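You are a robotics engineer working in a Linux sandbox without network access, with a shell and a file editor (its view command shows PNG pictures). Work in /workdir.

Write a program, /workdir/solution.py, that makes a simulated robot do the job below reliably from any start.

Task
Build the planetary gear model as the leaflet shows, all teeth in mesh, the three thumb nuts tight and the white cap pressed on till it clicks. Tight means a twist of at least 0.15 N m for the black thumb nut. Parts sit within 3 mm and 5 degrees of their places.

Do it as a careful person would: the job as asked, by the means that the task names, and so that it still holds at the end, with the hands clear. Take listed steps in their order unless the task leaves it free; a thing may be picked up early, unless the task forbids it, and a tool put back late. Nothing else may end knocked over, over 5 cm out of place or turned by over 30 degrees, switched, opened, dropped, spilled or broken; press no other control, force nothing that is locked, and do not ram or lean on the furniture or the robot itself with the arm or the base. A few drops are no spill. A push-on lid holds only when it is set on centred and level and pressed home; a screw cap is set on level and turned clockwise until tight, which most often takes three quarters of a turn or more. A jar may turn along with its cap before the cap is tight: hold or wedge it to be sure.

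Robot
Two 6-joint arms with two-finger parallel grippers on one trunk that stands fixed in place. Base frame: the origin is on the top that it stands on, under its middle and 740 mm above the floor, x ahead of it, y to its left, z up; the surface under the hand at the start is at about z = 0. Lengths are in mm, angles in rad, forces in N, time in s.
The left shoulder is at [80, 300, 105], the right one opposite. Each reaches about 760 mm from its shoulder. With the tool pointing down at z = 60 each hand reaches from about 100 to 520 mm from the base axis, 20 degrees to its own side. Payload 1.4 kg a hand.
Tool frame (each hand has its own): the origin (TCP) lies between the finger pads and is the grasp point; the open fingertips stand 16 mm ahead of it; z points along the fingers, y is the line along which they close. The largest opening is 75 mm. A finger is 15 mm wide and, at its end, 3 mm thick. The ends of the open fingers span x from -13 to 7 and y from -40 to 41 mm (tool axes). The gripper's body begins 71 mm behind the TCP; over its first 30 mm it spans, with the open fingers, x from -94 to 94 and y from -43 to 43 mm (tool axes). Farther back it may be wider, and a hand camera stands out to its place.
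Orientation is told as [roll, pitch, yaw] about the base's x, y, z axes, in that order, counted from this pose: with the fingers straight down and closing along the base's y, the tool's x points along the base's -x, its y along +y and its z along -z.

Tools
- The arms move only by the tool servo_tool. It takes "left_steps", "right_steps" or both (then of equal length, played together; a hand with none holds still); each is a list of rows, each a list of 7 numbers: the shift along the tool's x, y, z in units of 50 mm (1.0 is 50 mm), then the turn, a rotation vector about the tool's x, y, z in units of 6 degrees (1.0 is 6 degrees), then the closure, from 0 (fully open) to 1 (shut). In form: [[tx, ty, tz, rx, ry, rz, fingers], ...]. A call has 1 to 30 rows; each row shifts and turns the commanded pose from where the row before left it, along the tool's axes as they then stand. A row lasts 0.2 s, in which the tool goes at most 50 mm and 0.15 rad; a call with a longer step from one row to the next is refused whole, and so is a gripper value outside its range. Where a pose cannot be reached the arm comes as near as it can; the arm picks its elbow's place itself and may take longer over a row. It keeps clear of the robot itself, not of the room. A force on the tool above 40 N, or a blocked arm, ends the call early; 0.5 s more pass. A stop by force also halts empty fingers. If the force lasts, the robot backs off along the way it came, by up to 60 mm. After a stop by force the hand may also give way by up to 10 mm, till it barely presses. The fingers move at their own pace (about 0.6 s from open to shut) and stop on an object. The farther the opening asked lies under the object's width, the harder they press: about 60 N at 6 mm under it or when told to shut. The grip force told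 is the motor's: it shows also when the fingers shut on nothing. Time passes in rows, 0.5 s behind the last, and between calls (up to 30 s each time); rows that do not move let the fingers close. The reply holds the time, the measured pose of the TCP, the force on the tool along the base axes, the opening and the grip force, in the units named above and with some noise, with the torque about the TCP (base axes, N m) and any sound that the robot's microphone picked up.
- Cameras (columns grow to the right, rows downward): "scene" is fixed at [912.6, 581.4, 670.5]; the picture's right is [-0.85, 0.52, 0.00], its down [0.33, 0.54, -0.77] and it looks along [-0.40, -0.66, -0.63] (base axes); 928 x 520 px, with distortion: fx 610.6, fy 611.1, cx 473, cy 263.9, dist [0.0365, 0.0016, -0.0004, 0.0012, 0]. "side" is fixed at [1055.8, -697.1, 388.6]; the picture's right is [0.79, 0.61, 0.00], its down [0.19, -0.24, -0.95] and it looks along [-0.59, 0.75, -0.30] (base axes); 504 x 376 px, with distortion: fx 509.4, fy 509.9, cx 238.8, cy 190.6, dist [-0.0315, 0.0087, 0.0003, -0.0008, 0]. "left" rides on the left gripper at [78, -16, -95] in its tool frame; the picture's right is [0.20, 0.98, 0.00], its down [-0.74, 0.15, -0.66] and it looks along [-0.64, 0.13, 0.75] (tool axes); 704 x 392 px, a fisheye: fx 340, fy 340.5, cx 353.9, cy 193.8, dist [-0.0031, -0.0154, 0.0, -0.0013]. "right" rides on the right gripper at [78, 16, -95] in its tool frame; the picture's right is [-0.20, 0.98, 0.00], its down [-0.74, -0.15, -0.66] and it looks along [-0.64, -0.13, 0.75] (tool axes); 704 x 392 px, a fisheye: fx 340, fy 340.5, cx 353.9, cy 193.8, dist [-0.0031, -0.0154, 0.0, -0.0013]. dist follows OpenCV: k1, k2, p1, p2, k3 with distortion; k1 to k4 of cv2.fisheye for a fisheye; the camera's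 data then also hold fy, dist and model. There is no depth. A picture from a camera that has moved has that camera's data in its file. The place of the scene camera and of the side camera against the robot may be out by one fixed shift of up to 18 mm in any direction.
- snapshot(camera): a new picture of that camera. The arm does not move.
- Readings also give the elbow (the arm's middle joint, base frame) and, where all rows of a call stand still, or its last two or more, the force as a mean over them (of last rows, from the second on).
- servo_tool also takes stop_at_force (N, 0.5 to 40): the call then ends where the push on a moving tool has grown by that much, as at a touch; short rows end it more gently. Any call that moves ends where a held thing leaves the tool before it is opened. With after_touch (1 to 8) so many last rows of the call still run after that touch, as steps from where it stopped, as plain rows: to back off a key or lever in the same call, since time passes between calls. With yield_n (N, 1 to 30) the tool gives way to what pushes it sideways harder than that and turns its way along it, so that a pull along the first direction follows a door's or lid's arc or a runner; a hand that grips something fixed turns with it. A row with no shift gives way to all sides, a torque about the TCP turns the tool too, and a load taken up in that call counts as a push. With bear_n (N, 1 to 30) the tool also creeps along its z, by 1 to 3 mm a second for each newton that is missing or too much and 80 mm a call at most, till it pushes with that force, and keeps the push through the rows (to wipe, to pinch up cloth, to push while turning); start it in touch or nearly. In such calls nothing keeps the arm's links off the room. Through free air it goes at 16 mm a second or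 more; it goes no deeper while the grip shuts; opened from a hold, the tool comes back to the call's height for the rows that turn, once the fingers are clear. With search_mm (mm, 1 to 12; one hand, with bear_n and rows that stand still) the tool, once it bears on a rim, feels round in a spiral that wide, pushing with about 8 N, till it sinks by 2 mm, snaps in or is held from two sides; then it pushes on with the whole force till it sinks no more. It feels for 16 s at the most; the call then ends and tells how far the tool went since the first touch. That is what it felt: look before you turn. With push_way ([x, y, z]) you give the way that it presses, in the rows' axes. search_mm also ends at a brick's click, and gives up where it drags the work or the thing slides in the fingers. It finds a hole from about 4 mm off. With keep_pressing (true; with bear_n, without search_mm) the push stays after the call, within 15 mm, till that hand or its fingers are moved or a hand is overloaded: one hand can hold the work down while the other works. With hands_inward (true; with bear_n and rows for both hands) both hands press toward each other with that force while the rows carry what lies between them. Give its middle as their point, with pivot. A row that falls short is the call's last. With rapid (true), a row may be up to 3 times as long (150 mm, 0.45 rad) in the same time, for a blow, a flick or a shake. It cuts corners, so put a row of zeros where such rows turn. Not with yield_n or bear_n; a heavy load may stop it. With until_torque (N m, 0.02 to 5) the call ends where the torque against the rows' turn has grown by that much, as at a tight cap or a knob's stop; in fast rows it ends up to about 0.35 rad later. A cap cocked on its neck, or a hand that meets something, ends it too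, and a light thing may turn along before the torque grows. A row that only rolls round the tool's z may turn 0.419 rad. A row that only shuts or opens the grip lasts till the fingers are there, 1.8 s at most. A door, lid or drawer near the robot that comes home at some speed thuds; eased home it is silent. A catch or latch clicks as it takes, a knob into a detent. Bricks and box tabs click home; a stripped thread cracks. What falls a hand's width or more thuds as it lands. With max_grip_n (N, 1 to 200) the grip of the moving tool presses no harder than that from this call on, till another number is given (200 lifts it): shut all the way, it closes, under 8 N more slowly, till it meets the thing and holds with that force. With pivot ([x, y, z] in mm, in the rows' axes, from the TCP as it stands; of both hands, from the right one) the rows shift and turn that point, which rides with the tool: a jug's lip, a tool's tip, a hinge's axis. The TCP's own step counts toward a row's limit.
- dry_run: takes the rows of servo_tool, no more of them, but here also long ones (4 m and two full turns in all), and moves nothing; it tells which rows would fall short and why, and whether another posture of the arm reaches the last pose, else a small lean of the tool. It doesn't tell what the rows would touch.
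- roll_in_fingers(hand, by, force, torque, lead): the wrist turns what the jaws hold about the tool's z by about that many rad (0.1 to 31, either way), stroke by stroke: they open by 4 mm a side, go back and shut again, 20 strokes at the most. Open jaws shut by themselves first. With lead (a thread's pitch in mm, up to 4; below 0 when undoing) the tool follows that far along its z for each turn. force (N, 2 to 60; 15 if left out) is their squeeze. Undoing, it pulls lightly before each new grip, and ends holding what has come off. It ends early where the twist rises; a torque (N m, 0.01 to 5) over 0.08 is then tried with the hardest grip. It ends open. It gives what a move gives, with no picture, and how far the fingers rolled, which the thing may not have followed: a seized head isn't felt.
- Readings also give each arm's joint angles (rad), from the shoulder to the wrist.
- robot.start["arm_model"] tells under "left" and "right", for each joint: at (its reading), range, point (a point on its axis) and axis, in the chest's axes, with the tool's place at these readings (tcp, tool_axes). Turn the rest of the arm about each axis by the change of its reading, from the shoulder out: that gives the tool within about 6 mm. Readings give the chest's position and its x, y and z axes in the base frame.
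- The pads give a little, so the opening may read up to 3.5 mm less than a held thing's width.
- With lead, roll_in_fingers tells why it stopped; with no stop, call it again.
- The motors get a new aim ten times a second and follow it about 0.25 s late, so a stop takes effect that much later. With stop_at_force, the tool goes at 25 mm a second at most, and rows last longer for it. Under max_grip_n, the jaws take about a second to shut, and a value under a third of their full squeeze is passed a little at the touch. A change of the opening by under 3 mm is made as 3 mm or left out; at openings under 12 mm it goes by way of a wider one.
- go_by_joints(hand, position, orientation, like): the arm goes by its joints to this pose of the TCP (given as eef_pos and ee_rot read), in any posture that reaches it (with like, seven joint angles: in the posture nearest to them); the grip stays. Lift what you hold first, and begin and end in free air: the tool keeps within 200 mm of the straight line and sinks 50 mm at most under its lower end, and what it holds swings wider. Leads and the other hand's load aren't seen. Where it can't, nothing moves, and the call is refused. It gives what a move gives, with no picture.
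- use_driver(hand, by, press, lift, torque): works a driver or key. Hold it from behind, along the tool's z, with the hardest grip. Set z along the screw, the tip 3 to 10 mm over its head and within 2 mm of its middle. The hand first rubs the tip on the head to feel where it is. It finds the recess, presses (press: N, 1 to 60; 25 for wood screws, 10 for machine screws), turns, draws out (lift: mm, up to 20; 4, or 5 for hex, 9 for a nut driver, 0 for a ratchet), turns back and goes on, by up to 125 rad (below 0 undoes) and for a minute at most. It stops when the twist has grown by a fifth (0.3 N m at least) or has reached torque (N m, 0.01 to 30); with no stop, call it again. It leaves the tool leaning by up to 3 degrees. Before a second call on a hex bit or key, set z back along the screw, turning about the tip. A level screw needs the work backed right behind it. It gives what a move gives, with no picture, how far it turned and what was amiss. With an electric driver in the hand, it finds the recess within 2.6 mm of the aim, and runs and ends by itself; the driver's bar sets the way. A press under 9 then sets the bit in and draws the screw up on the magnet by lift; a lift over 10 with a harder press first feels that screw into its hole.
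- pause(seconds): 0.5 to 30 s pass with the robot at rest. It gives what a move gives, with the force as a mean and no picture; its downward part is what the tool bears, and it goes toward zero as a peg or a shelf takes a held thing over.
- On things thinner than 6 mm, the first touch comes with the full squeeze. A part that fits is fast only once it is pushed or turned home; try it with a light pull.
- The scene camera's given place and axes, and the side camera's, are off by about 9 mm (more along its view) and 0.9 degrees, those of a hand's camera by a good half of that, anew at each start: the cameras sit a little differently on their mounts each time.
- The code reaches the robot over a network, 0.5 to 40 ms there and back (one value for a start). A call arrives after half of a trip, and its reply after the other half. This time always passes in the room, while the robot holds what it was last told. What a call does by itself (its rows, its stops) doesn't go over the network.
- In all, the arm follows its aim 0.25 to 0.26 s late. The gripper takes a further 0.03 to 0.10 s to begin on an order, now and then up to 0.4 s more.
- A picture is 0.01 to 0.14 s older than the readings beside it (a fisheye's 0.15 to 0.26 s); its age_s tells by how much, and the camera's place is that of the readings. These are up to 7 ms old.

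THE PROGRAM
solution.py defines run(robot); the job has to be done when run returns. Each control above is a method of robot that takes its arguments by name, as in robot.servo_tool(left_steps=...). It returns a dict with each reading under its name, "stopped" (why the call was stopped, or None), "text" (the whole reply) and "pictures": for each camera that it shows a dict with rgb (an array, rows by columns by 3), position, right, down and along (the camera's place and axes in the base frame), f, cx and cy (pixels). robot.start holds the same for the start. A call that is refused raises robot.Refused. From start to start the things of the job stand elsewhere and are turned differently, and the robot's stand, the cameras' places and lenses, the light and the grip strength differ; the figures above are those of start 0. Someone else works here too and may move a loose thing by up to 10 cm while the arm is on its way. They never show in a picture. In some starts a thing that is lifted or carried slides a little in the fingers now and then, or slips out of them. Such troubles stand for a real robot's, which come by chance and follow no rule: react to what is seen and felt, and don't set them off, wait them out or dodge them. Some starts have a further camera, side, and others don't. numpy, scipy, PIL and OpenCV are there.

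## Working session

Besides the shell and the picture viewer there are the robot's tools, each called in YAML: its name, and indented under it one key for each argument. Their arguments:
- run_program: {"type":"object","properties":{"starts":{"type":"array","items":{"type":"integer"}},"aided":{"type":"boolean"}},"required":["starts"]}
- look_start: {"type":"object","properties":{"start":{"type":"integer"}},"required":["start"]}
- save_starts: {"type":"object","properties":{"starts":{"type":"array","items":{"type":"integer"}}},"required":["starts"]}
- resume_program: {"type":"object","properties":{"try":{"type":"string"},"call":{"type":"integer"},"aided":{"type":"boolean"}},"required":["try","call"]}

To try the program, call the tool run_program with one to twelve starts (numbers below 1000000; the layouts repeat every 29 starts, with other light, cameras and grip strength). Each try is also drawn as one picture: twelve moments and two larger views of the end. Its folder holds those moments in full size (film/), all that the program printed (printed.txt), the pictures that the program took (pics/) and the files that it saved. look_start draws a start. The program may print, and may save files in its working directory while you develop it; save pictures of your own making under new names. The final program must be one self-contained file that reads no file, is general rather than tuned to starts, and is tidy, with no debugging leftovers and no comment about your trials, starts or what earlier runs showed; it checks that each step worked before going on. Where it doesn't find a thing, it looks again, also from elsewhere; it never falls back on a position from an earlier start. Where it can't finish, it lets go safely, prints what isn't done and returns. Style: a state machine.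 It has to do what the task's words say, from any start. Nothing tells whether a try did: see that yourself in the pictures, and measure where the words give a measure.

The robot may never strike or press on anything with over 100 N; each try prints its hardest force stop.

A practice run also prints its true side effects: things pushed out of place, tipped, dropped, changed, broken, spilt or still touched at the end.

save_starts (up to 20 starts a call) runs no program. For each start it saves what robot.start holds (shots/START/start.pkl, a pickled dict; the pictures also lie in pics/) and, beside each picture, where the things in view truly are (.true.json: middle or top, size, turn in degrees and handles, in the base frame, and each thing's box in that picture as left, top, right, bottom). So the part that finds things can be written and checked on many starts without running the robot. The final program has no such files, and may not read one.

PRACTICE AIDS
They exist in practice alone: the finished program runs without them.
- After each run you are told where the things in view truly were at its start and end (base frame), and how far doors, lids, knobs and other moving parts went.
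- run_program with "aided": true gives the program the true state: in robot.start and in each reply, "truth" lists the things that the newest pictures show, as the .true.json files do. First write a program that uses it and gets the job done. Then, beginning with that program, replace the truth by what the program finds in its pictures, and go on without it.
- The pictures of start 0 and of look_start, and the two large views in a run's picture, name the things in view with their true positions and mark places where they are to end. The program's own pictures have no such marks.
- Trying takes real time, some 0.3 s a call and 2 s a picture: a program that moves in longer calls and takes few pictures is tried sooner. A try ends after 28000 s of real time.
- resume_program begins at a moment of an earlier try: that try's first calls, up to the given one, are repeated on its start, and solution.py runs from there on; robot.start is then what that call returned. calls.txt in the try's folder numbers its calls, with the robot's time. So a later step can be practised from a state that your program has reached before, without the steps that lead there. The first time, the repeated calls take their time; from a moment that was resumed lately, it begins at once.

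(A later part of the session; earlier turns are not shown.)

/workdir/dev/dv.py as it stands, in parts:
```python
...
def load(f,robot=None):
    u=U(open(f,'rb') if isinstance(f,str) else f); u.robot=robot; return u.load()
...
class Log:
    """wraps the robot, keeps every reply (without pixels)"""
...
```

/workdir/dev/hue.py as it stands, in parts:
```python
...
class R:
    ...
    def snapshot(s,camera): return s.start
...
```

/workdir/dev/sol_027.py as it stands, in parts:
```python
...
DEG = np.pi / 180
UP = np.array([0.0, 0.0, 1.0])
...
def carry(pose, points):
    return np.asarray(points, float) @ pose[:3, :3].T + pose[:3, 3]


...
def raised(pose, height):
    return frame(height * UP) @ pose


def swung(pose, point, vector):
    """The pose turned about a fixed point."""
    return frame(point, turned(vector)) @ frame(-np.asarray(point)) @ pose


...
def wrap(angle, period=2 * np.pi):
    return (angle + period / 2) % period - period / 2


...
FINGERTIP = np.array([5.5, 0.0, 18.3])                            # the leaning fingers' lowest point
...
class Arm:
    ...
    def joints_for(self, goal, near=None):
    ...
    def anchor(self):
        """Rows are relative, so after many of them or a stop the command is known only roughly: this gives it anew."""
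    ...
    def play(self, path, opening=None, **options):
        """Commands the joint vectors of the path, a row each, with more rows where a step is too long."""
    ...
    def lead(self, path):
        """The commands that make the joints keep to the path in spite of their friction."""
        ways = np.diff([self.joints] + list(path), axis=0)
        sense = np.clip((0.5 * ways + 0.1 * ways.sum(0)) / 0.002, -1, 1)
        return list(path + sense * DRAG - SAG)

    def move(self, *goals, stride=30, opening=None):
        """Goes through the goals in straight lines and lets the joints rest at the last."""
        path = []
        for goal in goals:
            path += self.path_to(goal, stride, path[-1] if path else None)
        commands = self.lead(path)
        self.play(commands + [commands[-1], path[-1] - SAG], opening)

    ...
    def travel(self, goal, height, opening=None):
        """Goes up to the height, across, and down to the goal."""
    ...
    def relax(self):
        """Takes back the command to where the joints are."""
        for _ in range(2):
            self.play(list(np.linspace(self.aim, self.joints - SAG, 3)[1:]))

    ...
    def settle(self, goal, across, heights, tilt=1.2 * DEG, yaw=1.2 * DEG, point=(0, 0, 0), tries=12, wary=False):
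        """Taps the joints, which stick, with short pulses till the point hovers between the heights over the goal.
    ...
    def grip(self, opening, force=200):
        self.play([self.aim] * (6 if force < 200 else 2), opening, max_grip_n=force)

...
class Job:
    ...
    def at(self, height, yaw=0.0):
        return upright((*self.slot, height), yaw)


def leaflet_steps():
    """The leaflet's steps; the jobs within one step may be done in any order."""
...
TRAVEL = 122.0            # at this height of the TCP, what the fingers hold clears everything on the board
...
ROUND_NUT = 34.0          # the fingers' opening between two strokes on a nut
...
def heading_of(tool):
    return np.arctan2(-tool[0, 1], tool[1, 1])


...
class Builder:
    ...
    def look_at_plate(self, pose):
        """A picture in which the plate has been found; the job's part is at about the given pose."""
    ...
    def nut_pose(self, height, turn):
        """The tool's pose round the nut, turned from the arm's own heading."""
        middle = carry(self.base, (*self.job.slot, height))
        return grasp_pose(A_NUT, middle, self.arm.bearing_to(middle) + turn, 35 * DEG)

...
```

View /tmp/m.png

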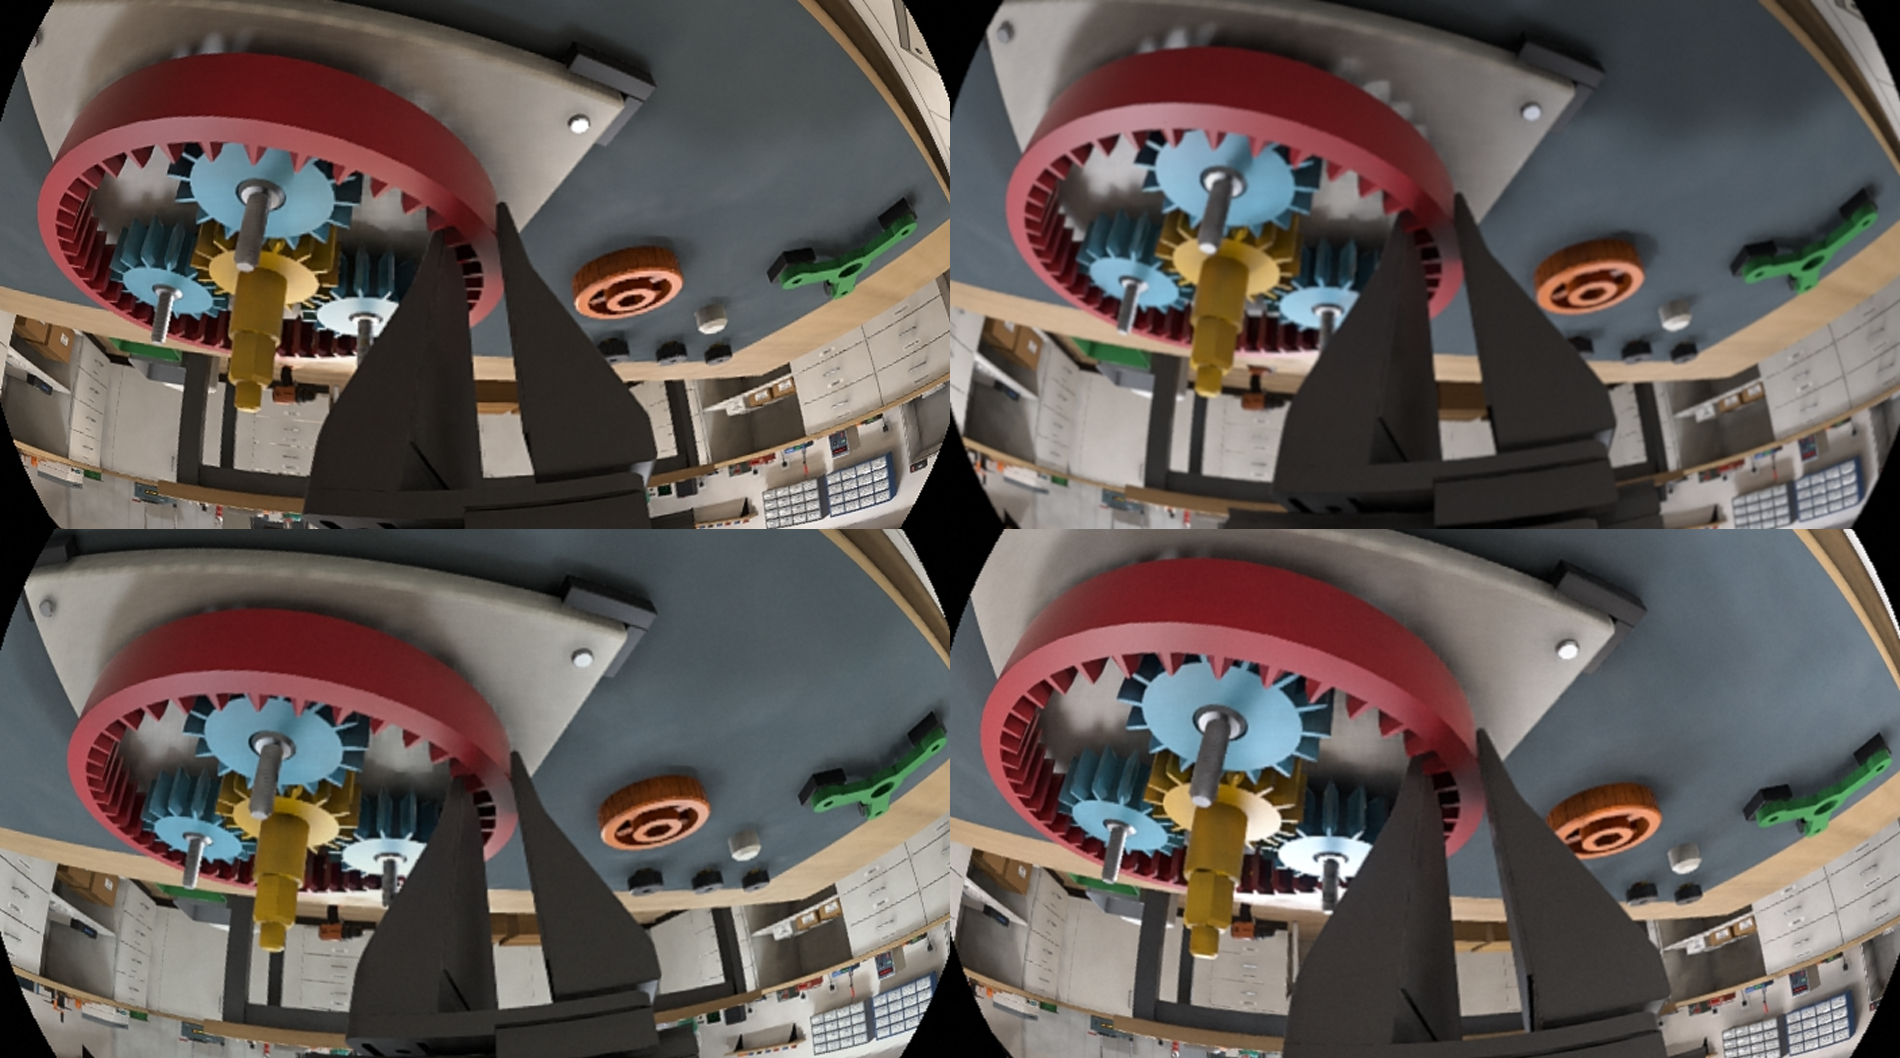

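```bash
cd /workdir; cmp solution.py dev/sol_027.py && cat > solution.py <<'E'
import sys; sys.path.insert(0,'/workdir/dev')
from dv import *
def run(robot):
    r=Log(robot); r.n,name,b=load('/workdir/runs/026_start33/ck/1101_choose_job.pkl',r)
    a=b.arm
    def yaw(job):
        r.snapshot(camera=a.side)
        t=min((t for t in r.truth if 'nut' in t['name']),key=lambda t:norm(np.array(t['centre'][:2])-(460,-20)-job.slot))
        return t['yaw'],t['centre'][2]
    def turn(job,angle,torque):
        h=heading_of(a.tool); mid=carry(b.base,(*job.slot,job.seat)); path=[]
        for s in np.arange(1,25)/24: path.append(a.joints_for(swung(a.tool,mid,s*angle*UP),path[-1] if path else a.joints))
        try: a.play(a.lead(path),until_torque=torque); why='no stop'
        except Trouble as e: why='torque stop' if 'torque' in str(e) else str(e)
        m=a.moment[2]; a.relax()
        print('NUT',job.slot,'asked %+.0f deg, limit %.2f:'%(angle/DEG,torque),why,'hand %+.1f'%(wrap(heading_of(a.tool)-h)/DEG),'M %.2f'%m,'true yaw,z',yaw(job))
    for job in leaflet_steps()[5]:
        b.job=job; b.base=b.plate
        a.travel(b.nut_pose(job.seat+35,0),TRAVEL,ROUND_NUT); b.look_at_plate(b.plate@job.at(200))
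        a.move(b.nut_pose(job.seat+10,0),stride=6); b.look_at_plate(b.plate@job.at(200))
        for angle,torque in((-25,0.15),(-25,0.2),(25,0.1),(25,0.15),(25,0.25),(25,0.5)):
            a.grip(ROUND_NUT); a.anchor(); a.move(b.nut_pose(job.seat,0),stride=6)
            a.settle(b.nut_pose(job.seat,0),1.2,(-1.2,1.2),2*DEG,4*DEG,FINGERTIP); a.grip(0)
            print('NUT   before',yaw(job),a.opening)
            turn(job,angle*DEG,torque)
        a.grip(ROUND_NUT); a.anchor(); a.move(raised(a.tool,30),stride=6)
    print(' '*1500)
E
ls dev/sol_027.py
```

```text
dev/sol_027.py
```

```bash
cd /workdir; python3 - <<'E'
import cv2,glob,numpy as np,re
ims=[]
for st in (40,44,48,51):
    fs=sorted(glob.glob('/workdir/runs/027_start%d/pics/*right*.png'%st))
    im=cv2.imread(fs[-1])[0:230,20:420]
    ims.append(cv2.resize(im,None,fx=2.2,fy=2.2,interpolation=cv2.INTER_CUBIC))
cv2.imwrite('/tmp/m.png',np.vstack([np.hstack(ims[:2]),np.hstack(ims[2:])]))
E
```

```text
(no output)
```

View /tmp/m.png

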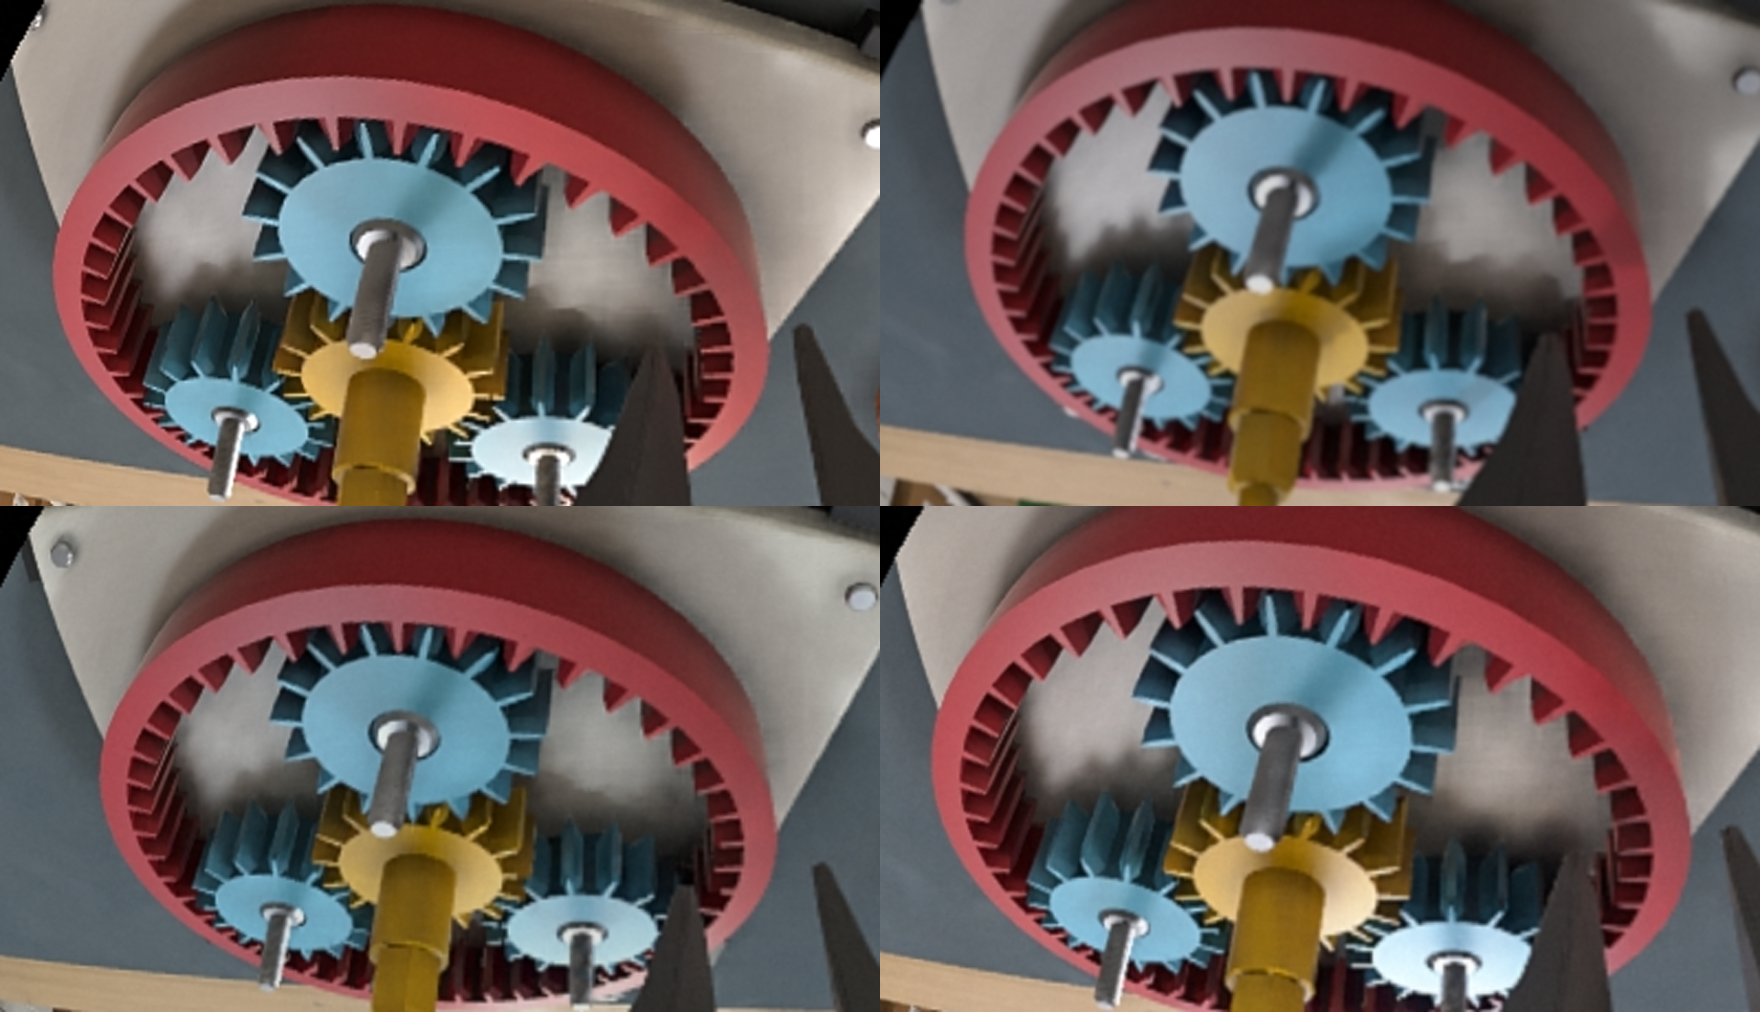

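resume_program:
  try: "026_start33"
  call: 1101
  aided: true

```text
start 33: the program ran to its end; ended at 1789 s after 213 calls; force stops 0; side effects: none; picture: runs/028_start33/film.png
truly, at the start (base frame, mm): sealed bearing middle [555.0, 125.0, 13.0], turned 90.0 degrees; sealed bearing middle [555.0, -240.0, 13.0], turned 90.0 degrees; sealed bearing middle [555.0, -300.0, 13.0], turned 90.0 degrees; sealed bearing middle [555.0, -360.0, 13.0], turned 90.0 degrees; sun gear middle [375.0, 135.0, 39.0], turned 90.0 degrees; planet gear middle [370.0, -170.0, 18.0], turned 90.0 degrees; planet gear middle [455.0, -170.0, 18.0], turned 90.0 degrees; planet gear middle [540.0, -170.0, 18.0], turned 90.0 degrees; ring gear middle [415.0, -312.0, 19.0], turned 90.0 degrees; planet carrier middle [394.0, 275.0, 20.0], turned 90.0 degrees; hand wheel middle [470.0, 140.0, 16.0], turned 90.0 degrees; black thumb nut middle [555.0, 195.0, 16.0], turned 90.0 degrees; black thumb nut middle [555.0, 255.0, 16.0], turned 90.0 degrees; black thumb nut middle [555.0, 315.0, 16.0], turned 90.0 degrees; shaft cap middle [495.0, 235.0, 16.0], turned 90.0 degrees; gear model base middle [460.0, -20.0, 34.0], turned 90.0 degrees
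truly, at the end (base frame, mm): sealed bearing middle [482.0, 20.0, 24.0], turned 76.0 degrees; sealed bearing middle [415.0, -19.0, 24.0], turned 122.0 degrees; sealed bearing middle [482.0, -58.0, 24.0], turned 123.0 degrees; sealed bearing middle [460.0, -19.0, 24.0], turned 130.0 degrees; sun gear middle [460.0, -19.0, 51.0], turned 24.0 degrees; planet gear middle [415.0, -19.0, 30.0], turned 131.0 degrees; planet gear middle [483.0, -58.0, 30.0], turned -129.0 degrees; planet gear middle [483.0, 20.0, 30.0], turned 178.0 degrees; ring gear middle [461.0, -19.0, 29.0], turned 144.0 degrees; planet carrier middle [448.0, -19.0, 42.0], turned 90.0 degrees; hand wheel middle [470.0, 140.0, 16.0], turned 90.0 degrees; black thumb nut middle [415.0, -19.0, 52.0], turned 95.0 degrees; black thumb nut middle [482.0, 20.0, 52.0], turned 47.0 degrees; black thumb nut middle [482.0, -58.0, 52.0], turned 55.0 degrees; shaft cap middle [495.0, 235.0, 16.0], turned 90.0 degrees; gear model base middle [460.0, -19.0, 34.0], turned 90.0 degrees
w the measured one
NUT [ 22.5  -38.97] asked -25 deg, limit 0.20: torque stop hand -0.3 M 0.00 true yaw,z (29.0, 52.0)
NUT   before (29.0, 52.0) 22.4
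  [1279] stopped in row 3 (left hand): the torque grew by the amount asked; the commanded pose is now the measured one
NUT [ 22.5  -38.97] asked +25 deg, limit 0.10: torque stop hand +0.2 M -0.05 true yaw,z (29.0, 52.0)
NUT   before (29.0, 52.0) 22.4
  [1291] stopped in row 4 (left hand): the torque grew by the amount asked; the commanded pose is now the measured one
NUT [ 22.5  -38.97] asked +25 deg, limit 0.15: torque stop hand +0.4 M 0.00 true yaw,z (30.0, 52.0)
NUT   before (30.0, 52.0) 22.4
  [1300] stopped in row 4 (left hand): the torque grew by the amount asked; the commanded pose is now the measured one
NUT [ 22.5  -38.97] asked +25 deg, limit 0.25: torque stop hand +0.7 M 0.04 true yaw,z (31.0, 52.0)
NUT   before (31.0, 52.0) 22.4
NUT [ 22.5  -38.97] asked +25 deg, limit 0.50: no stop hand +24.4 M -0.14 true yaw,z (55.0, 52.0)
```

```bash
cd /workdir; cp solution.py dev/torque_test.py; cp dev/sol_027.py solution.py; cmp solution.py runs/027_start48/solution.py && echo "final program restored"; grep "^NUT" runs/028_start33/printed.txt | grep -v before | sed 's/  */ /g' | cut -c1-140; grep "^NUT   before" runs/028_start33/printed.txt | sed -n '1p;7p;13p'
```

```text
final program restored
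NUT [-45. 0.] asked -25 deg, limit 0.15: torque stop hand -0.2 M 0.03 true yaw,z (45.0, 52.0)
NUT [-45. 0.] asked -25 deg, limit 0.20: torque stop hand -0.8 M -0.01 true yaw,z (44.0, 52.0)
NUT [-45. 0.] asked +25 deg, limit 0.10: torque stop hand +0.3 M 0.01 true yaw,z (45.0, 52.0)
NUT [-45. 0.] asked +25 deg, limit 0.15: torque stop hand +0.3 M -0.02 true yaw,z (45.0, 52.0)
NUT [-45. 0.] asked +25 deg, limit 0.25: no stop hand +24.7 M -0.11 true yaw,z (70.0, 52.0)
NUT [-45. 0.] asked +25 deg, limit 0.50: no stop hand +24.8 M -0.10 true yaw,z (95.0, 52.0)
NUT [22.5 38.97] asked -25 deg, limit 0.15: torque stop hand -0.2 M 0.01 true yaw,z (30.0, 52.0)
NUT [22.5 38.97] asked -25 deg, limit 0.20: torque stop hand -0.1 M 0.08 true yaw,z (30.0, 52.0)
NUT [22.5 38.97] asked +25 deg, limit 0.10: torque stop hand +0.2 M -0.02 true yaw,z (30.0, 52.0)
NUT [22.5 38.97] asked +25 deg, limit 0.15: torque stop hand +0.1 M -0.03 true yaw,z (30.0, 52.0)
NUT [22.5 38.97] asked +25 deg, limit 0.25: torque stop hand +0.5 M 0.01 true yaw,z (31.0, 52.0)
NUT [22.5 38.97] asked +25 deg, limit 0.50: no stop hand +23.8 M -0.39 true yaw,z (47.0, 52.0)
NUT [ 22.5 -38.97] asked -25 deg, limit 0.15: torque stop hand -0.4 M 0.03 true yaw,z (29.0, 52.0)
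NUT [ 22.5 -38.97] asked -25 deg, limit 0.20: torque stop hand -0.3 M 0.00 true yaw,z (29.0, 52.0)
NUT [ 22.5 -38.97] asked +25 deg, limit 0.10: torque stop hand +0.2 M -0.05 true yaw,z (29.0, 52.0)
NUT [ 22.5 -38.97] asked +25 deg, limit 0.15: torque stop hand +0.4 M 0.00 true yaw,z (30.0, 52.0)
NUT [ 22.5 -38.97] asked +25 deg, limit 0.25: torque stop hand +0.7 M 0.04 true yaw,z (31.0, 52.0)
NUT [ 22.5 -38.97] asked +25 deg, limit 0.50: no stop hand +24.4 M -0.14 true yaw,z (55.0, 52.0)
NUT   before (45.0, 52.0) 22.8
NUT   before (30.0, 52.0) 22.4
NUT   before (30.0, 52.0) 22.4
```

run_program:
  starts: [52,53,54,55,56,57,58,59,60,61]

```text
start 52: the program ran to its end; ended at 1836 s after 1278 calls; force stops 0; side effects: none; picture: runs/029_start52/film.png
truly, at the start (base frame, mm): sealed bearing middle [555.0, 125.0, 13.0], turned 90.0 degrees; sealed bearing middle [555.0, -240.0, 13.0], turned 90.0 degrees; sealed bearing middle [555.0, -300.0, 13.0], turned 90.0 degrees; sealed bearing middle [555.0, -360.0, 13.0], turned 90.0 degrees; sun gear middle [375.0, 135.0, 39.0], turned 90.0 degrees; planet gear middle [370.0, -170.0, 18.0], turned 90.0 degrees; planet gear middle [455.0, -170.0, 18.0], turned 90.0 degrees; planet gear middle [540.0, -170.0, 18.0], turned 90.0 degrees; ring gear middle [415.0, -312.0, 19.0], turned 90.0 degrees; planet carrier middle [394.0, 275.0, 20.0], turned 90.0 degrees; hand wheel middle [470.0, 140.0, 16.0], turned 90.0 degrees; black thumb nut middle [555.0, 195.0, 16.0], turned 90.0 degrees; black thumb nut middle [555.0, 255.0, 16.0], turned 90.0 degrees; black thumb nut middle [555.0, 315.0, 16.0], turned 90.0 degrees; shaft cap middle [495.0, 235.0, 16.0], turned 90.0 degrees; gear model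 base middle [460.0, -20.0, 34.0], turned 90.0 degrees
truly, at the end (base frame, mm): sealed bearing middle [483.0, 20.0, 24.0], turned 79.0 degrees; sealed bearing middle [415.0, -19.0, 24.0], turned 121.0 degrees; sealed bearing middle [483.0, -58.0, 24.0], turned 119.0 degrees; sealed bearing middle [460.0, -19.0, 24.0], turned 133.0 degrees; sun gear middle [460.0, -19.0, 51.0], turned 53.0 degrees; planet gear middle [415.0, -19.0, 30.0], turned 103.0 degrees; planet gear middle [483.0, -58.0, 30.0], turned 176.0 degrees; planet gear middle [483.0, 20.0, 30.0], turned 149.0 degrees; ring gear middle [461.0, -19.0, 29.0], turned 135.0 degrees; planet carrier middle [449.0, -19.0, 42.0], turned 90.0 degrees; hand wheel middle [460.0, -19.0, 66.0], turned 53.0 degrees; black thumb nut middle [415.0, -19.0, 52.0], turned 43.0 degrees; black thumb nut middle [483.0, 20.0, 52.0], turned 44.0 degrees; black thumb nut middle [483.0, -58.0, 52.0], turned 17.0 degrees; shaft cap middle [460.0, -19.0, 80.0], turned 61.0 degrees
the bearing is in place
the bearing is in place
the bearing is in place
the bearing is in place
the sun gear is in place
the planet gear is in place
the planet gear is in place
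the planet gear is in place
the ring gear is in place
the carrier is in place
the thumb nut is in place
the thumb nut is in place
the thumb nut is in place
the hand wheel is in place
the white cap is in place
The model is built.

start 53: the program ran to its end; ended at 1787 s after 1230 calls; force stops 0; side effects: none; picture: runs/029_start53/film.png
truly, at the start (base frame, mm): sealed bearing middle [555.0, 125.0, 13.0], turned 90.0 degrees; sealed bearing middle [555.0, -240.0, 13.0], turned 90.0 degrees; sealed bearing middle [555.0, -300.0, 13.0], turned 90.0 degrees; sealed bearing middle [555.0, -360.0, 13.0], turned 90.0 degrees; sun gear middle [375.0, 135.0, 39.0], turned 90.0 degrees; planet gear middle [370.0, -170.0, 18.0], turned 90.0 degrees; planet gear middle [455.0, -170.0, 18.0], turned 90.0 degrees; planet gear middle [540.0, -170.0, 18.0], turned 90.0 degrees; ring gear middle [415.0, -312.0, 19.0], turned 90.0 degrees; planet carrier middle [394.0, 275.0, 20.0], turned 90.0 degrees; hand wheel middle [470.0, 140.0, 16.0], turned 90.0 degrees; black thumb nut middle [555.0, 195.0, 16.0], turned 90.0 degrees; black thumb nut middle [555.0, 255.0, 16.0], turned 90.0 degrees; black thumb nut middle [555.0, 315.0, 16.0], turned 90.0 degrees; shaft cap middle [495.0, 235.0, 16.0], turned 90.0 degrees; gear model base middle [460.0, -20.0, 34.0], turned 90.0 degrees
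truly, at the end (base frame, mm): sealed bearing middle [482.0, 20.0, 24.0], turned 76.0 degrees; sealed bearing middle [415.0, -20.0, 24.0], turned 120.0 degrees; sealed bearing middle [482.0, -58.0, 24.0], turned 123.0 degrees; sealed bearing middle [460.0, -20.0, 24.0], turned 131.0 degrees; sun gear middle [460.0, -20.0, 51.0], turned 57.0 degrees; planet gear middle [414.0, -20.0, 30.0], turned 101.0 degrees; planet gear middle [483.0, -58.0, 30.0], turned -165.0 degrees; planet gear middle [482.0, 20.0, 30.0], turned 147.0 degrees; ring gear middle [460.0, -20.0, 29.0], turned 134.0 degrees; planet carrier middle [449.0, -19.0, 42.0], turned 90.0 degrees; hand wheel middle [460.0, -19.0, 66.0], turned 57.0 degrees; black thumb nut middle [415.0, -19.0, 52.0], turned 49.0 degrees; black thumb nut middle [482.0, 19.0, 52.0], turned 48.0 degrees; black thumb nut middle [482.0, -59.0, 52.0], turned 31.0 degrees; shaft cap middle [460.0, -20.0, 80.0], turned 62.0 degrees
the bearing is in place
the bearing is in place
the bearing is in place
the bearing is in place
the sun gear is in place
the planet gear is in place
the planet gear is in place
the planet gear is in place
the ring gear is in place
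the carrier is in place
the thumb nut is in place
the thumb nut is in place
the thumb nut is in place
the hand wheel is in place
the white cap is in place
The model is built.

start 54: the program ran to its end; ended at 1855 s after 1302 calls; force stops 0; side effects: none; picture: runs/029_start54/film.png
truly, at the start (base frame, mm): sealed bearing middle [555.0, 125.0, 13.0], turned 90.0 degrees; sealed bearing middle [555.0, -240.0, 13.0], turned 90.0 degrees; sealed bearing middle [555.0, -300.0, 13.0], turned 90.0 degrees; sealed bearing middle [555.0, -360.0, 13.0], turned 90.0 degrees; sun gear middle [375.0, 135.0, 39.0], turned 90.0 degrees; planet gear middle [370.0, -170.0, 18.0], turned 90.0 degrees; planet gear middle [455.0, -170.0, 18.0], turned 90.0 degrees; planet gear middle [540.0, -170.0, 18.0], turned 90.0 degrees; ring gear middle [415.0, -312.0, 19.0], turned 90.0 degrees; planet carrier middle [394.0, 275.0, 20.0], turned 90.0 degrees; hand wheel middle [470.0, 140.0, 16.0], turned 90.0 degrees; black thumb nut middle [555.0, 195.0, 16.0], turned 90.0 degrees; black thumb nut middle [555.0, 255.0, 16.0], turned 90.0 degrees; black thumb nut middle [555.0, 315.0, 16.0], turned 90.0 degrees; shaft cap middle [495.0, 235.0, 16.0], turned 90.0 degrees; gear model base middle [460.0, -20.0, 34.0], turned 90.0 degrees
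truly, at the end (base frame, mm): sealed bearing middle [483.0, 20.0, 24.0], turned 77.0 degrees; sealed bearing middle [415.0, -20.0, 24.0], turned 121.0 degrees; sealed bearing middle [483.0, -59.0, 24.0], turned 123.0 degrees; sealed bearing middle [460.0, -20.0, 24.0], turned 132.0 degrees; sun gear middle [460.0, -20.0, 51.0], turned 9.0 degrees; planet gear middle [415.0, -20.0, 30.0], turned 146.0 degrees; planet gear middle [483.0, -59.0, 30.0], turned -116.0 degrees; planet gear middle [483.0, 19.0, 30.0], turned -166.0 degrees; ring gear middle [461.0, -19.0, 29.0], turned 133.0 degrees; planet carrier middle [449.0, -19.0, 42.0], turned 90.0 degrees; hand wheel middle [460.0, -20.0, 66.0], turned 68.0 degrees; black thumb nut middle [415.0, -20.0, 52.0], turned 47.0 degrees; black thumb nut middle [483.0, 19.0, 52.0], turned 34.0 degrees; black thumb nut middle [483.0, -59.0, 52.0], turned 38.0 degrees; shaft cap middle [460.0, -20.0, 80.0], turned 60.0 degrees
the bearing is in place
the bearing is in place
the bearing is in place
the bearing is in place
the sun gear is in place
the planet gear is in place
the planet gear is in place
the planet gear is in place
the ring gear is in place
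the carrier is in place
the thumb nut is in place
the thumb nut is in place
the thumb nut is in place
the hand wheel is in place
the white cap is in place
The model is built.

start 55: the program ran to its end; ended at 1952 s after 1406 calls; force stops 0; side effects: none; picture: runs/029_start55/film.png
truly, at the start (base frame, mm): sealed bearing middle [555.0, 125.0, 13.0], turned 90.0 degrees; sealed bearing middle [555.0, -240.0, 13.0], turned 90.0 degrees; sealed bearing middle [555.0, -300.0, 13.0], turned 90.0 degrees; sealed bearing middle [555.0, -360.0, 13.0], turned 90.0 degrees; sun gear middle [375.0, 135.0, 39.0], turned 90.0 degrees; planet gear middle [370.0, -170.0, 18.0], turned 90.0 degrees; planet gear middle [455.0, -170.0, 18.0], turned 90.0 degrees; planet gear middle [540.0, -170.0, 18.0], turned 90.0 degrees; ring gear middle [415.0, -312.0, 19.0], turned 90.0 degrees; planet carrier middle [394.0, 275.0, 20.0], turned 90.0 degrees; hand wheel middle [470.0, 140.0, 16.0], turned 90.0 degrees; black thumb nut middle [555.0, 195.0, 16.0], turned 90.0 degrees; black thumb nut middle [555.0, 255.0, 16.0], turned 90.0 degrees; black thumb nut middle [555.0, 315.0, 16.0], turned 90.0 degrees; shaft cap middle [495.0, 235.0, 16.0], turned 90.0 degrees; gear model base middle [460.0, -20.0, 34.0], turned 90.0 degrees
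truly, at the end (base frame, mm): sealed bearing middle [483.0, 19.0, 24.0], turned 77.0 degrees; sealed bearing middle [415.0, -20.0, 24.0], turned 122.0 degrees; sealed bearing middle [482.0, -59.0, 24.0], turned 122.0 degrees; sealed bearing middle [460.0, -20.0, 24.0], turned 132.0 degrees; sun gear middle [460.0, -20.0, 51.0], turned 52.0 degrees; planet gear middle [415.0, -19.0, 30.0], turned 79.0 degrees; planet gear middle [483.0, -59.0, 30.0], turned -159.0 degrees; planet gear middle [483.0, 19.0, 30.0], turned 149.0 degrees; ring gear middle [461.0, -20.0, 29.0], turned 134.0 degrees; planet carrier middle [449.0, -20.0, 42.0], turned 90.0 degrees; hand wheel middle [460.0, -20.0, 66.0], turned 52.0 degrees; black thumb nut middle [415.0, -20.0, 52.0], turned 47.0 degrees; black thumb nut middle [483.0, 19.0, 52.0], turned 46.0 degrees; black thumb nut middle [482.0, -59.0, 52.0], turned 26.0 degrees; shaft cap middle [460.0, -20.0, 80.0], turned 62.0 degrees
the bearing is in place
the bearing is in place
the bearing is in place
the bearing is in place
the sun gear is in place
the planet gear is in place
the planet gear is in place
the planet gear is in place
the ring gear is in place
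the carrier is in place
the thumb nut is in place
the thumb nut is in place
the thumb nut is in place
the hand wheel is in place
the white cap is in place
The model is built.

start 56: the program ran to its end; ended at 1987 s after 1455 calls; force stops 0; side effects: none; picture: runs/029_start56/film.png
truly, at the start (base frame, mm): sealed bearing middle [555.0, 125.0, 13.0], turned 90.0 degrees; sealed bearing middle [555.0, -240.0, 13.0], turned 90.0 degrees; sealed bearing middle [555.0, -300.0, 13.0], turned 90.0 degrees; sealed bearing middle [555.0, -360.0, 13.0], turned 90.0 degrees; sun gear middle [375.0, 135.0, 39.0], turned 90.0 degrees; planet gear middle [370.0, -170.0, 18.0], turned 90.0 degrees; planet gear middle [455.0, -170.0, 18.0], turned 90.0 degrees; planet gear middle [540.0, -170.0, 18.0], turned 90.0 degrees; ring gear middle [415.0, -312.0, 19.0], turned 90.0 degrees; planet carrier middle [394.0, 275.0, 20.0], turned 90.0 degrees; hand wheel middle [470.0, 140.0, 16.0], turned 90.0 degrees; black thumb nut middle [555.0, 195.0, 16.0], turned 90.0 degrees; black thumb nut middle [555.0, 255.0, 16.0], turned 90.0 degrees; black thumb nut middle [555.0, 315.0, 16.0], turned 90.0 degrees; shaft cap middle [495.0, 235.0, 16.0], turned 90.0 degrees; gear model base middle [460.0, -20.0, 34.0], turned 90.0 degrees
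truly, at the end (base frame, mm): sealed bearing middle [483.0, 19.0, 24.0], turned 77.0 degrees; sealed bearing middle [415.0, -20.0, 24.0], turned 120.0 degrees; sealed bearing middle [460.0, -20.0, 24.0], turned 125.0 degrees; sealed bearing middle [483.0, -59.0, 24.0], turned 131.0 degrees; sun gear middle [460.0, -20.0, 51.0], turned 20.0 degrees; planet gear middle [415.0, -20.0, 30.0], turned 136.0 degrees; planet gear middle [483.0, -59.0, 30.0], turned -152.0 degrees; planet gear middle [483.0, 19.0, 30.0], turned -178.0 degrees; ring gear middle [461.0, -20.0, 29.0], turned 145.0 degrees; planet carrier middle [449.0, -20.0, 42.0], turned 90.0 degrees; hand wheel middle [460.0, -20.0, 66.0], turned 79.0 degrees; black thumb nut middle [415.0, -20.0, 52.0], turned 49.0 degrees; black thumb nut middle [483.0, 19.0, 52.0], turned 47.0 degrees; black thumb nut middle [483.0, -59.0, 52.0], turned 37.0 degrees; shaft cap middle [460.0, -20.0, 80.0], turned 62.0 degrees
the bearing is in place
the bearing is in place
the bearing is in place
the bearing is in place
the sun gear is in place
the planet gear is in place
the planet gear is in place
the planet gear is in place
the ring gear is in place
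the carrier is in place
the thumb nut is in place
the thumb nut is in place
the thumb nut is in place
the hand wheel is in place
the white cap is in place
The model is built.

start 57: the program ran to its end; ended at 2024 s after 1407 calls; force stops 0; side effects: none; picture: runs/029_start57/film.png
truly, at the start (base frame, mm): sealed bearing middle [555.0, 125.0, 13.0], turned 90.0 degrees; sealed bearing middle [555.0, -240.0, 13.0], turned 90.0 degrees; sealed bearing middle [555.0, -300.0, 13.0], turned 90.0 degrees; sealed bearing middle [555.0, -360.0, 13.0], turned 90.0 degrees; sun gear middle [375.0, 135.0, 39.0], turned 90.0 degrees; planet gear middle [370.0, -170.0, 18.0], turned 90.0 degrees; planet gear middle [455.0, -170.0, 18.0], turned 90.0 degrees; planet gear middle [540.0, -170.0, 18.0], turned 90.0 degrees; ring gear middle [415.0, -312.0, 19.0], turned 90.0 degrees; planet carrier middle [394.0, 275.0, 20.0], turned 90.0 degrees; hand wheel middle [470.0, 140.0, 16.0], turned 90.0 degrees; black thumb nut middle [555.0, 195.0, 16.0], turned 90.0 degrees; black thumb nut middle [555.0, 255.0, 16.0], turned 90.0 degrees; black thumb nut middle [555.0, 315.0, 16.0], turned 90.0 degrees; shaft cap middle [495.0, 235.0, 16.0], turned 90.0 degrees; gear model base middle [460.0, -20.0, 34.0], turned 90.0 degrees
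truly, at the end (base frame, mm): sealed bearing middle [483.0, 19.0, 24.0], turned 76.0 degrees; sealed bearing middle [460.0, -20.0, 24.0], turned 118.0 degrees; sealed bearing middle [416.0, -20.0, 24.0], turned 132.0 degrees; sealed bearing middle [483.0, -59.0, 24.0], turned 131.0 degrees; sun gear middle [460.0, -20.0, 51.0], turned -26.0 degrees; planet gear middle [483.0, 19.0, 30.0], turned -132.0 degrees; planet gear middle [484.0, -59.0, 30.0], turned -82.0 degrees; planet gear middle [416.0, -20.0, 30.0], turned -155.0 degrees; ring gear middle [461.0, -20.0, 29.0], turned 160.0 degrees; planet carrier middle [449.0, -19.0, 42.0], turned 90.0 degrees; hand wheel middle [460.0, -19.0, 66.0], turned 94.0 degrees; black thumb nut middle [416.0, -20.0, 52.0], turned 43.0 degrees; black thumb nut middle [483.0, 19.0, 52.0], turned 40.0 degrees; black thumb nut middle [483.0, -59.0, 52.0], turned 34.0 degrees; shaft cap middle [460.0, -20.0, 80.0], turned 62.0 degrees
push_home: the bearing does not go home
the bearing is in place
push_home: the bearing does not go home
the bearing is in place
the bearing is in place
the bearing is in place
the sun gear is in place
the planet gear is in place
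the planet gear is in place
the planet gear is in place
the ring gear is in place
the carrier is in place
the thumb nut is in place
the thumb nut is in place
the thumb nut is in place
the hand wheel is in place
the white cap is in place
The model is built.

start 58: the program ran to its end; ended at 1833 s after 1309 calls; force stops 0; side effects: none; picture: runs/029_start58/film.png
truly, at the start (base frame, mm): sealed bearing middle [555.0, 125.0, 13.0], turned 90.0 degrees; sealed bearing middle [555.0, -240.0, 13.0], turned 90.0 degrees; sealed bearing middle [555.0, -300.0, 13.0], turned 90.0 degrees; sealed bearing middle [555.0, -360.0, 13.0], turned 90.0 degrees; sun gear middle [375.0, 135.0, 39.0], turned 90.0 degrees; planet gear middle [370.0, -170.0, 18.0], turned 90.0 degrees; planet gear middle [455.0, -170.0, 18.0], turned 90.0 degrees; planet gear middle [540.0, -170.0, 18.0], turned 90.0 degrees; ring gear middle [415.0, -312.0, 19.0], turned 90.0 degrees; planet carrier middle [394.0, 275.0, 20.0], turned 90.0 degrees; hand wheel middle [470.0, 140.0, 16.0], turned 90.0 degrees; black thumb nut middle [555.0, 195.0, 16.0], turned 90.0 degrees; black thumb nut middle [555.0, 255.0, 16.0], turned 90.0 degrees; black thumb nut middle [555.0, 315.0, 16.0], turned 90.0 degrees; shaft cap middle [495.0, 235.0, 16.0], turned 90.0 degrees; gear model base middle [460.0, -20.0, 34.0], turned 90.0 degrees
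truly, at the end (base frame, mm): sealed bearing middle [483.0, 19.0, 24.0], turned 77.0 degrees; sealed bearing middle [415.0, -19.0, 24.0], turned 119.0 degrees; sealed bearing middle [483.0, -59.0, 24.0], turned 110.0 degrees; sealed bearing middle [461.0, -20.0, 24.0], turned 130.0 degrees; sun gear middle [461.0, -19.0, 51.0], turned 57.0 degrees; planet gear middle [415.0, -19.0, 30.0], turned 99.0 degrees; planet gear middle [483.0, -59.0, 30.0], turned -164.0 degrees; planet gear middle [483.0, 19.0, 30.0], turned 146.0 degrees; ring gear middle [461.0, -19.0, 29.0], turned 133.0 degrees; planet carrier middle [450.0, -19.0, 42.0], turned 90.0 degrees; hand wheel middle [461.0, -19.0, 66.0], turned 56.0 degrees; black thumb nut middle [415.0, -19.0, 52.0], turned 45.0 degrees; black thumb nut middle [483.0, 19.0, 52.0], turned 45.0 degrees; black thumb nut middle [483.0, -59.0, 52.0], turned 24.0 degrees; shaft cap middle [461.0, -20.0, 80.0], turned 63.0 degrees
the bearing is in place
the bearing is in place
the bearing is in place
the bearing is in place
the sun gear is in place
the planet gear is in place
the planet gear is in place
the planet gear is in place
the ring gear is in place
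the carrier is in place
the thumb nut is in place
the thumb nut is in place
the thumb nut is in place
the hand wheel is in place
the white cap is in place
The model is built.

start 59: the program ran to its end; ended at 1810 s after 1308 calls; force stops 0; side effects: none; picture: runs/029_start59/film.png
truly, at the start (base frame, mm): sealed bearing middle [555.0, 125.0, 13.0], turned 90.0 degrees; sealed bearing middle [555.0, -240.0, 13.0], turned 90.0 degrees; sealed bearing middle [555.0, -300.0, 13.0], turned 90.0 degrees; sealed bearing middle [555.0, -360.0, 13.0], turned 90.0 degrees; sun gear middle [375.0, 135.0, 39.0], turned 90.0 degrees; planet gear middle [370.0, -170.0, 18.0], turned 90.0 degrees; planet gear middle [455.0, -170.0, 18.0], turned 90.0 degrees; planet gear middle [540.0, -170.0, 18.0], turned 90.0 degrees; ring gear middle [415.0, -312.0, 19.0], turned 90.0 degrees; planet carrier middle [394.0, 275.0, 20.0], turned 90.0 degrees; hand wheel middle [470.0, 140.0, 16.0], turned 90.0 degrees; black thumb nut middle [555.0, 195.0, 16.0], turned 90.0 degrees; black thumb nut middle [555.0, 255.0, 16.0], turned 90.0 degrees; black thumb nut middle [555.0, 315.0, 16.0], turned 90.0 degrees; shaft cap middle [495.0, 235.0, 16.0], turned 90.0 degrees; gear model base middle [460.0, -20.0, 34.0], turned 90.0 degrees
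truly, at the end (base frame, mm): sealed bearing middle [483.0, 19.0, 24.0], turned 79.0 degrees; sealed bearing middle [416.0, -21.0, 24.0], turned 121.0 degrees; sealed bearing middle [483.0, -59.0, 24.0], turned 120.0 degrees; sealed bearing middle [461.0, -20.0, 24.0], turned 133.0 degrees; sun gear middle [461.0, -20.0, 51.0], turned 8.0 degrees; planet gear middle [416.0, -20.0, 30.0], turned 148.0 degrees; planet gear middle [483.0, -59.0, 30.0], turned -139.0 degrees; planet gear middle [483.0, 19.0, 30.0], turned -165.0 degrees; ring gear middle [462.0, -20.0, 29.0], turned 149.0 degrees; planet carrier middle [449.0, -20.0, 42.0], turned 90.0 degrees; hand wheel middle [461.0, -20.0, 66.0], turned 68.0 degrees; black thumb nut middle [415.0, -20.0, 52.0], turned 38.0 degrees; black thumb nut middle [483.0, 19.0, 52.0], turned 39.0 degrees; black thumb nut middle [483.0, -59.0, 52.0], turned 32.0 degrees; shaft cap middle [461.0, -20.0, 80.0], turned 61.0 degrees
the bearing is in place
the bearing is in place
the bearing is in place
the bearing is in place
the sun gear is in place
the planet gear is in place
the planet gear is in place
the planet gear is in place
the ring gear is in place
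the carrier is in place
the thumb nut is in place
the thumb nut is in place
the thumb nut is in place
the hand wheel is in place
the white cap is in place
The model is built.

start 60: the program ran to its end; ended at 1789 s after 1206 calls; force stops 0; side effects: none; picture: runs/029_start60/film.png
truly, at the start (base frame, mm): sealed bearing middle [555.0, 125.0, 13.0], turned 90.0 degrees; sealed bearing middle [555.0, -240.0, 13.0], turned 90.0 degrees; sealed bearing middle [555.0, -300.0, 13.0], turned 90.0 degrees; sealed bearing middle [555.0, -360.0, 13.0], turned 90.0 degrees; sun gear middle [375.0, 135.0, 39.0], turned 90.0 degrees; planet gear middle [370.0, -170.0, 18.0], turned 90.0 degrees; planet gear middle [455.0, -170.0, 18.0], turned 90.0 degrees; planet gear middle [540.0, -170.0, 18.0], turned 90.0 degrees; ring gear middle [415.0, -312.0, 19.0], turned 90.0 degrees; planet carrier middle [394.0, 275.0, 20.0], turned 90.0 degrees; hand wheel middle [470.0, 140.0, 16.0], turned 90.0 degrees; black thumb nut middle [555.0, 195.0, 16.0], turned 90.0 degrees; black thumb nut middle [555.0, 255.0, 16.0], turned 90.0 degrees; black thumb nut middle [555.0, 315.0, 16.0], turned 90.0 degrees; shaft cap middle [495.0, 235.0, 16.0], turned 90.0 degrees; gear model base middle [460.0, -20.0, 34.0], turned 90.0 degrees
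truly, at the end (base frame, mm): sealed bearing middle [483.0, 20.0, 24.0], turned 78.0 degrees; sealed bearing middle [416.0, -19.0, 24.0], turned 120.0 degrees; sealed bearing middle [483.0, -58.0, 24.0], turned 119.0 degrees; sealed bearing middle [461.0, -19.0, 24.0], turned 130.0 degrees; sun gear middle [461.0, -19.0, 51.0], turned 50.0 degrees; planet gear middle [416.0, -19.0, 30.0], turned 106.0 degrees; planet gear middle [483.0, -58.0, 30.0], turned -157.0 degrees; planet gear middle [483.0, 20.0, 30.0], turned 154.0 degrees; ring gear middle [462.0, -19.0, 29.0], turned 135.0 degrees; planet carrier middle [450.0, -19.0, 42.0], turned 90.0 degrees; hand wheel middle [461.0, -19.0, 66.0], turned 50.0 degrees; black thumb nut middle [416.0, -19.0, 52.0], turned 47.0 degrees; black thumb nut middle [483.0, 20.0, 52.0], turned 46.0 degrees; black thumb nut middle [483.0, -58.0, 52.0], turned 32.0 degrees; shaft cap middle [461.0, -19.0, 80.0], turned 61.0 degrees
the bearing is in place
the bearing is in place
the bearing is in place
the bearing is in place
the sun gear is in place
the planet gear is in place
the planet gear is in place
the planet gear is in place
the ring gear is in place
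the carrier is in place
the thumb nut is in place
the thumb nut is in place
the thumb nut is in place
the hand wheel is in place
the white cap is in place
The model is built.

start 61: the program ran to its end; ended at 1930 s after 1346 calls; force stops 0; side effects: none; picture: runs/029_start61/film.png
truly, at the start (base frame, mm): sealed bearing middle [555.0, 125.0, 13.0], turned 90.0 degrees; sealed bearing middle [555.0, -240.0, 13.0], turned 90.0 degrees; sealed bearing middle [555.0, -300.0, 13.0], turned 90.0 degrees; sealed bearing middle [555.0, -360.0, 13.0], turned 90.0 degrees; sun gear middle [375.0, 135.0, 39.0], turned 90.0 degrees; planet gear middle [370.0, -170.0, 18.0], turned 90.0 degrees; planet gear middle [455.0, -170.0, 18.0], turned 90.0 degrees; planet gear middle [540.0, -170.0, 18.0], turned 90.0 degrees; ring gear middle [415.0, -312.0, 19.0], turned 90.0 degrees; planet carrier middle [394.0, 275.0, 20.0], turned 90.0 degrees; hand wheel middle [470.0, 140.0, 16.0], turned 90.0 degrees; black thumb nut middle [555.0, 195.0, 16.0], turned 90.0 degrees; black thumb nut middle [555.0, 255.0, 16.0], turned 90.0 degrees; black thumb nut middle [555.0, 315.0, 16.0], turned 90.0 degrees; shaft cap middle [495.0, 235.0, 16.0], turned 90.0 degrees; gear model base middle [460.0, -20.0, 34.0], turned 90.0 degrees
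truly, at the end (base frame, mm): sealed bearing middle [483.0, 19.0, 24.0], turned 77.0 degrees; sealed bearing middle [415.0, -20.0, 24.0], turned 123.0 degrees; sealed bearing middle [483.0, -59.0, 24.0], turned 120.0 degrees; sealed bearing middle [460.0, -20.0, 24.0], turned 132.0 degrees; sun gear middle [460.0, -20.0, 51.0], turned 55.0 degrees; planet gear middle [483.0, 19.0, 30.0], turned 148.0 degrees; planet gear middle [415.0, -20.0, 30.0], turned 102.0 degrees; planet gear middle [483.0, -59.0, 30.0], turned -161.0 degrees; ring gear middle [461.0, -20.0, 29.0], turned 134.0 degrees; planet carrier middle [449.0, -20.0, 42.0], turned 90.0 degrees; hand wheel middle [460.0, -20.0, 66.0], turned 55.0 degrees; black thumb nut middle [415.0, -20.0, 52.0], turned 46.0 degrees; black thumb nut middle [483.0, 19.0, 52.0], turned 44.0 degrees; black thumb nut middle [483.0, -59.0, 52.0], turned 32.0 degrees; shaft cap middle [461.0, -20.0, 80.0], turned 62.0 degrees
the bearing is in place
the bearing is in place
the bearing is in place
the bearing is in place
the sun gear is in place
the planet gear is in place
the planet gear is in place
the planet gear is in place
the ring gear is in place
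the carrier is in place
the thumb nut is in place
the thumb nut is in place
the thumb nut is in place
the hand wheel is in place
the white cap is in place
The model is built.
```

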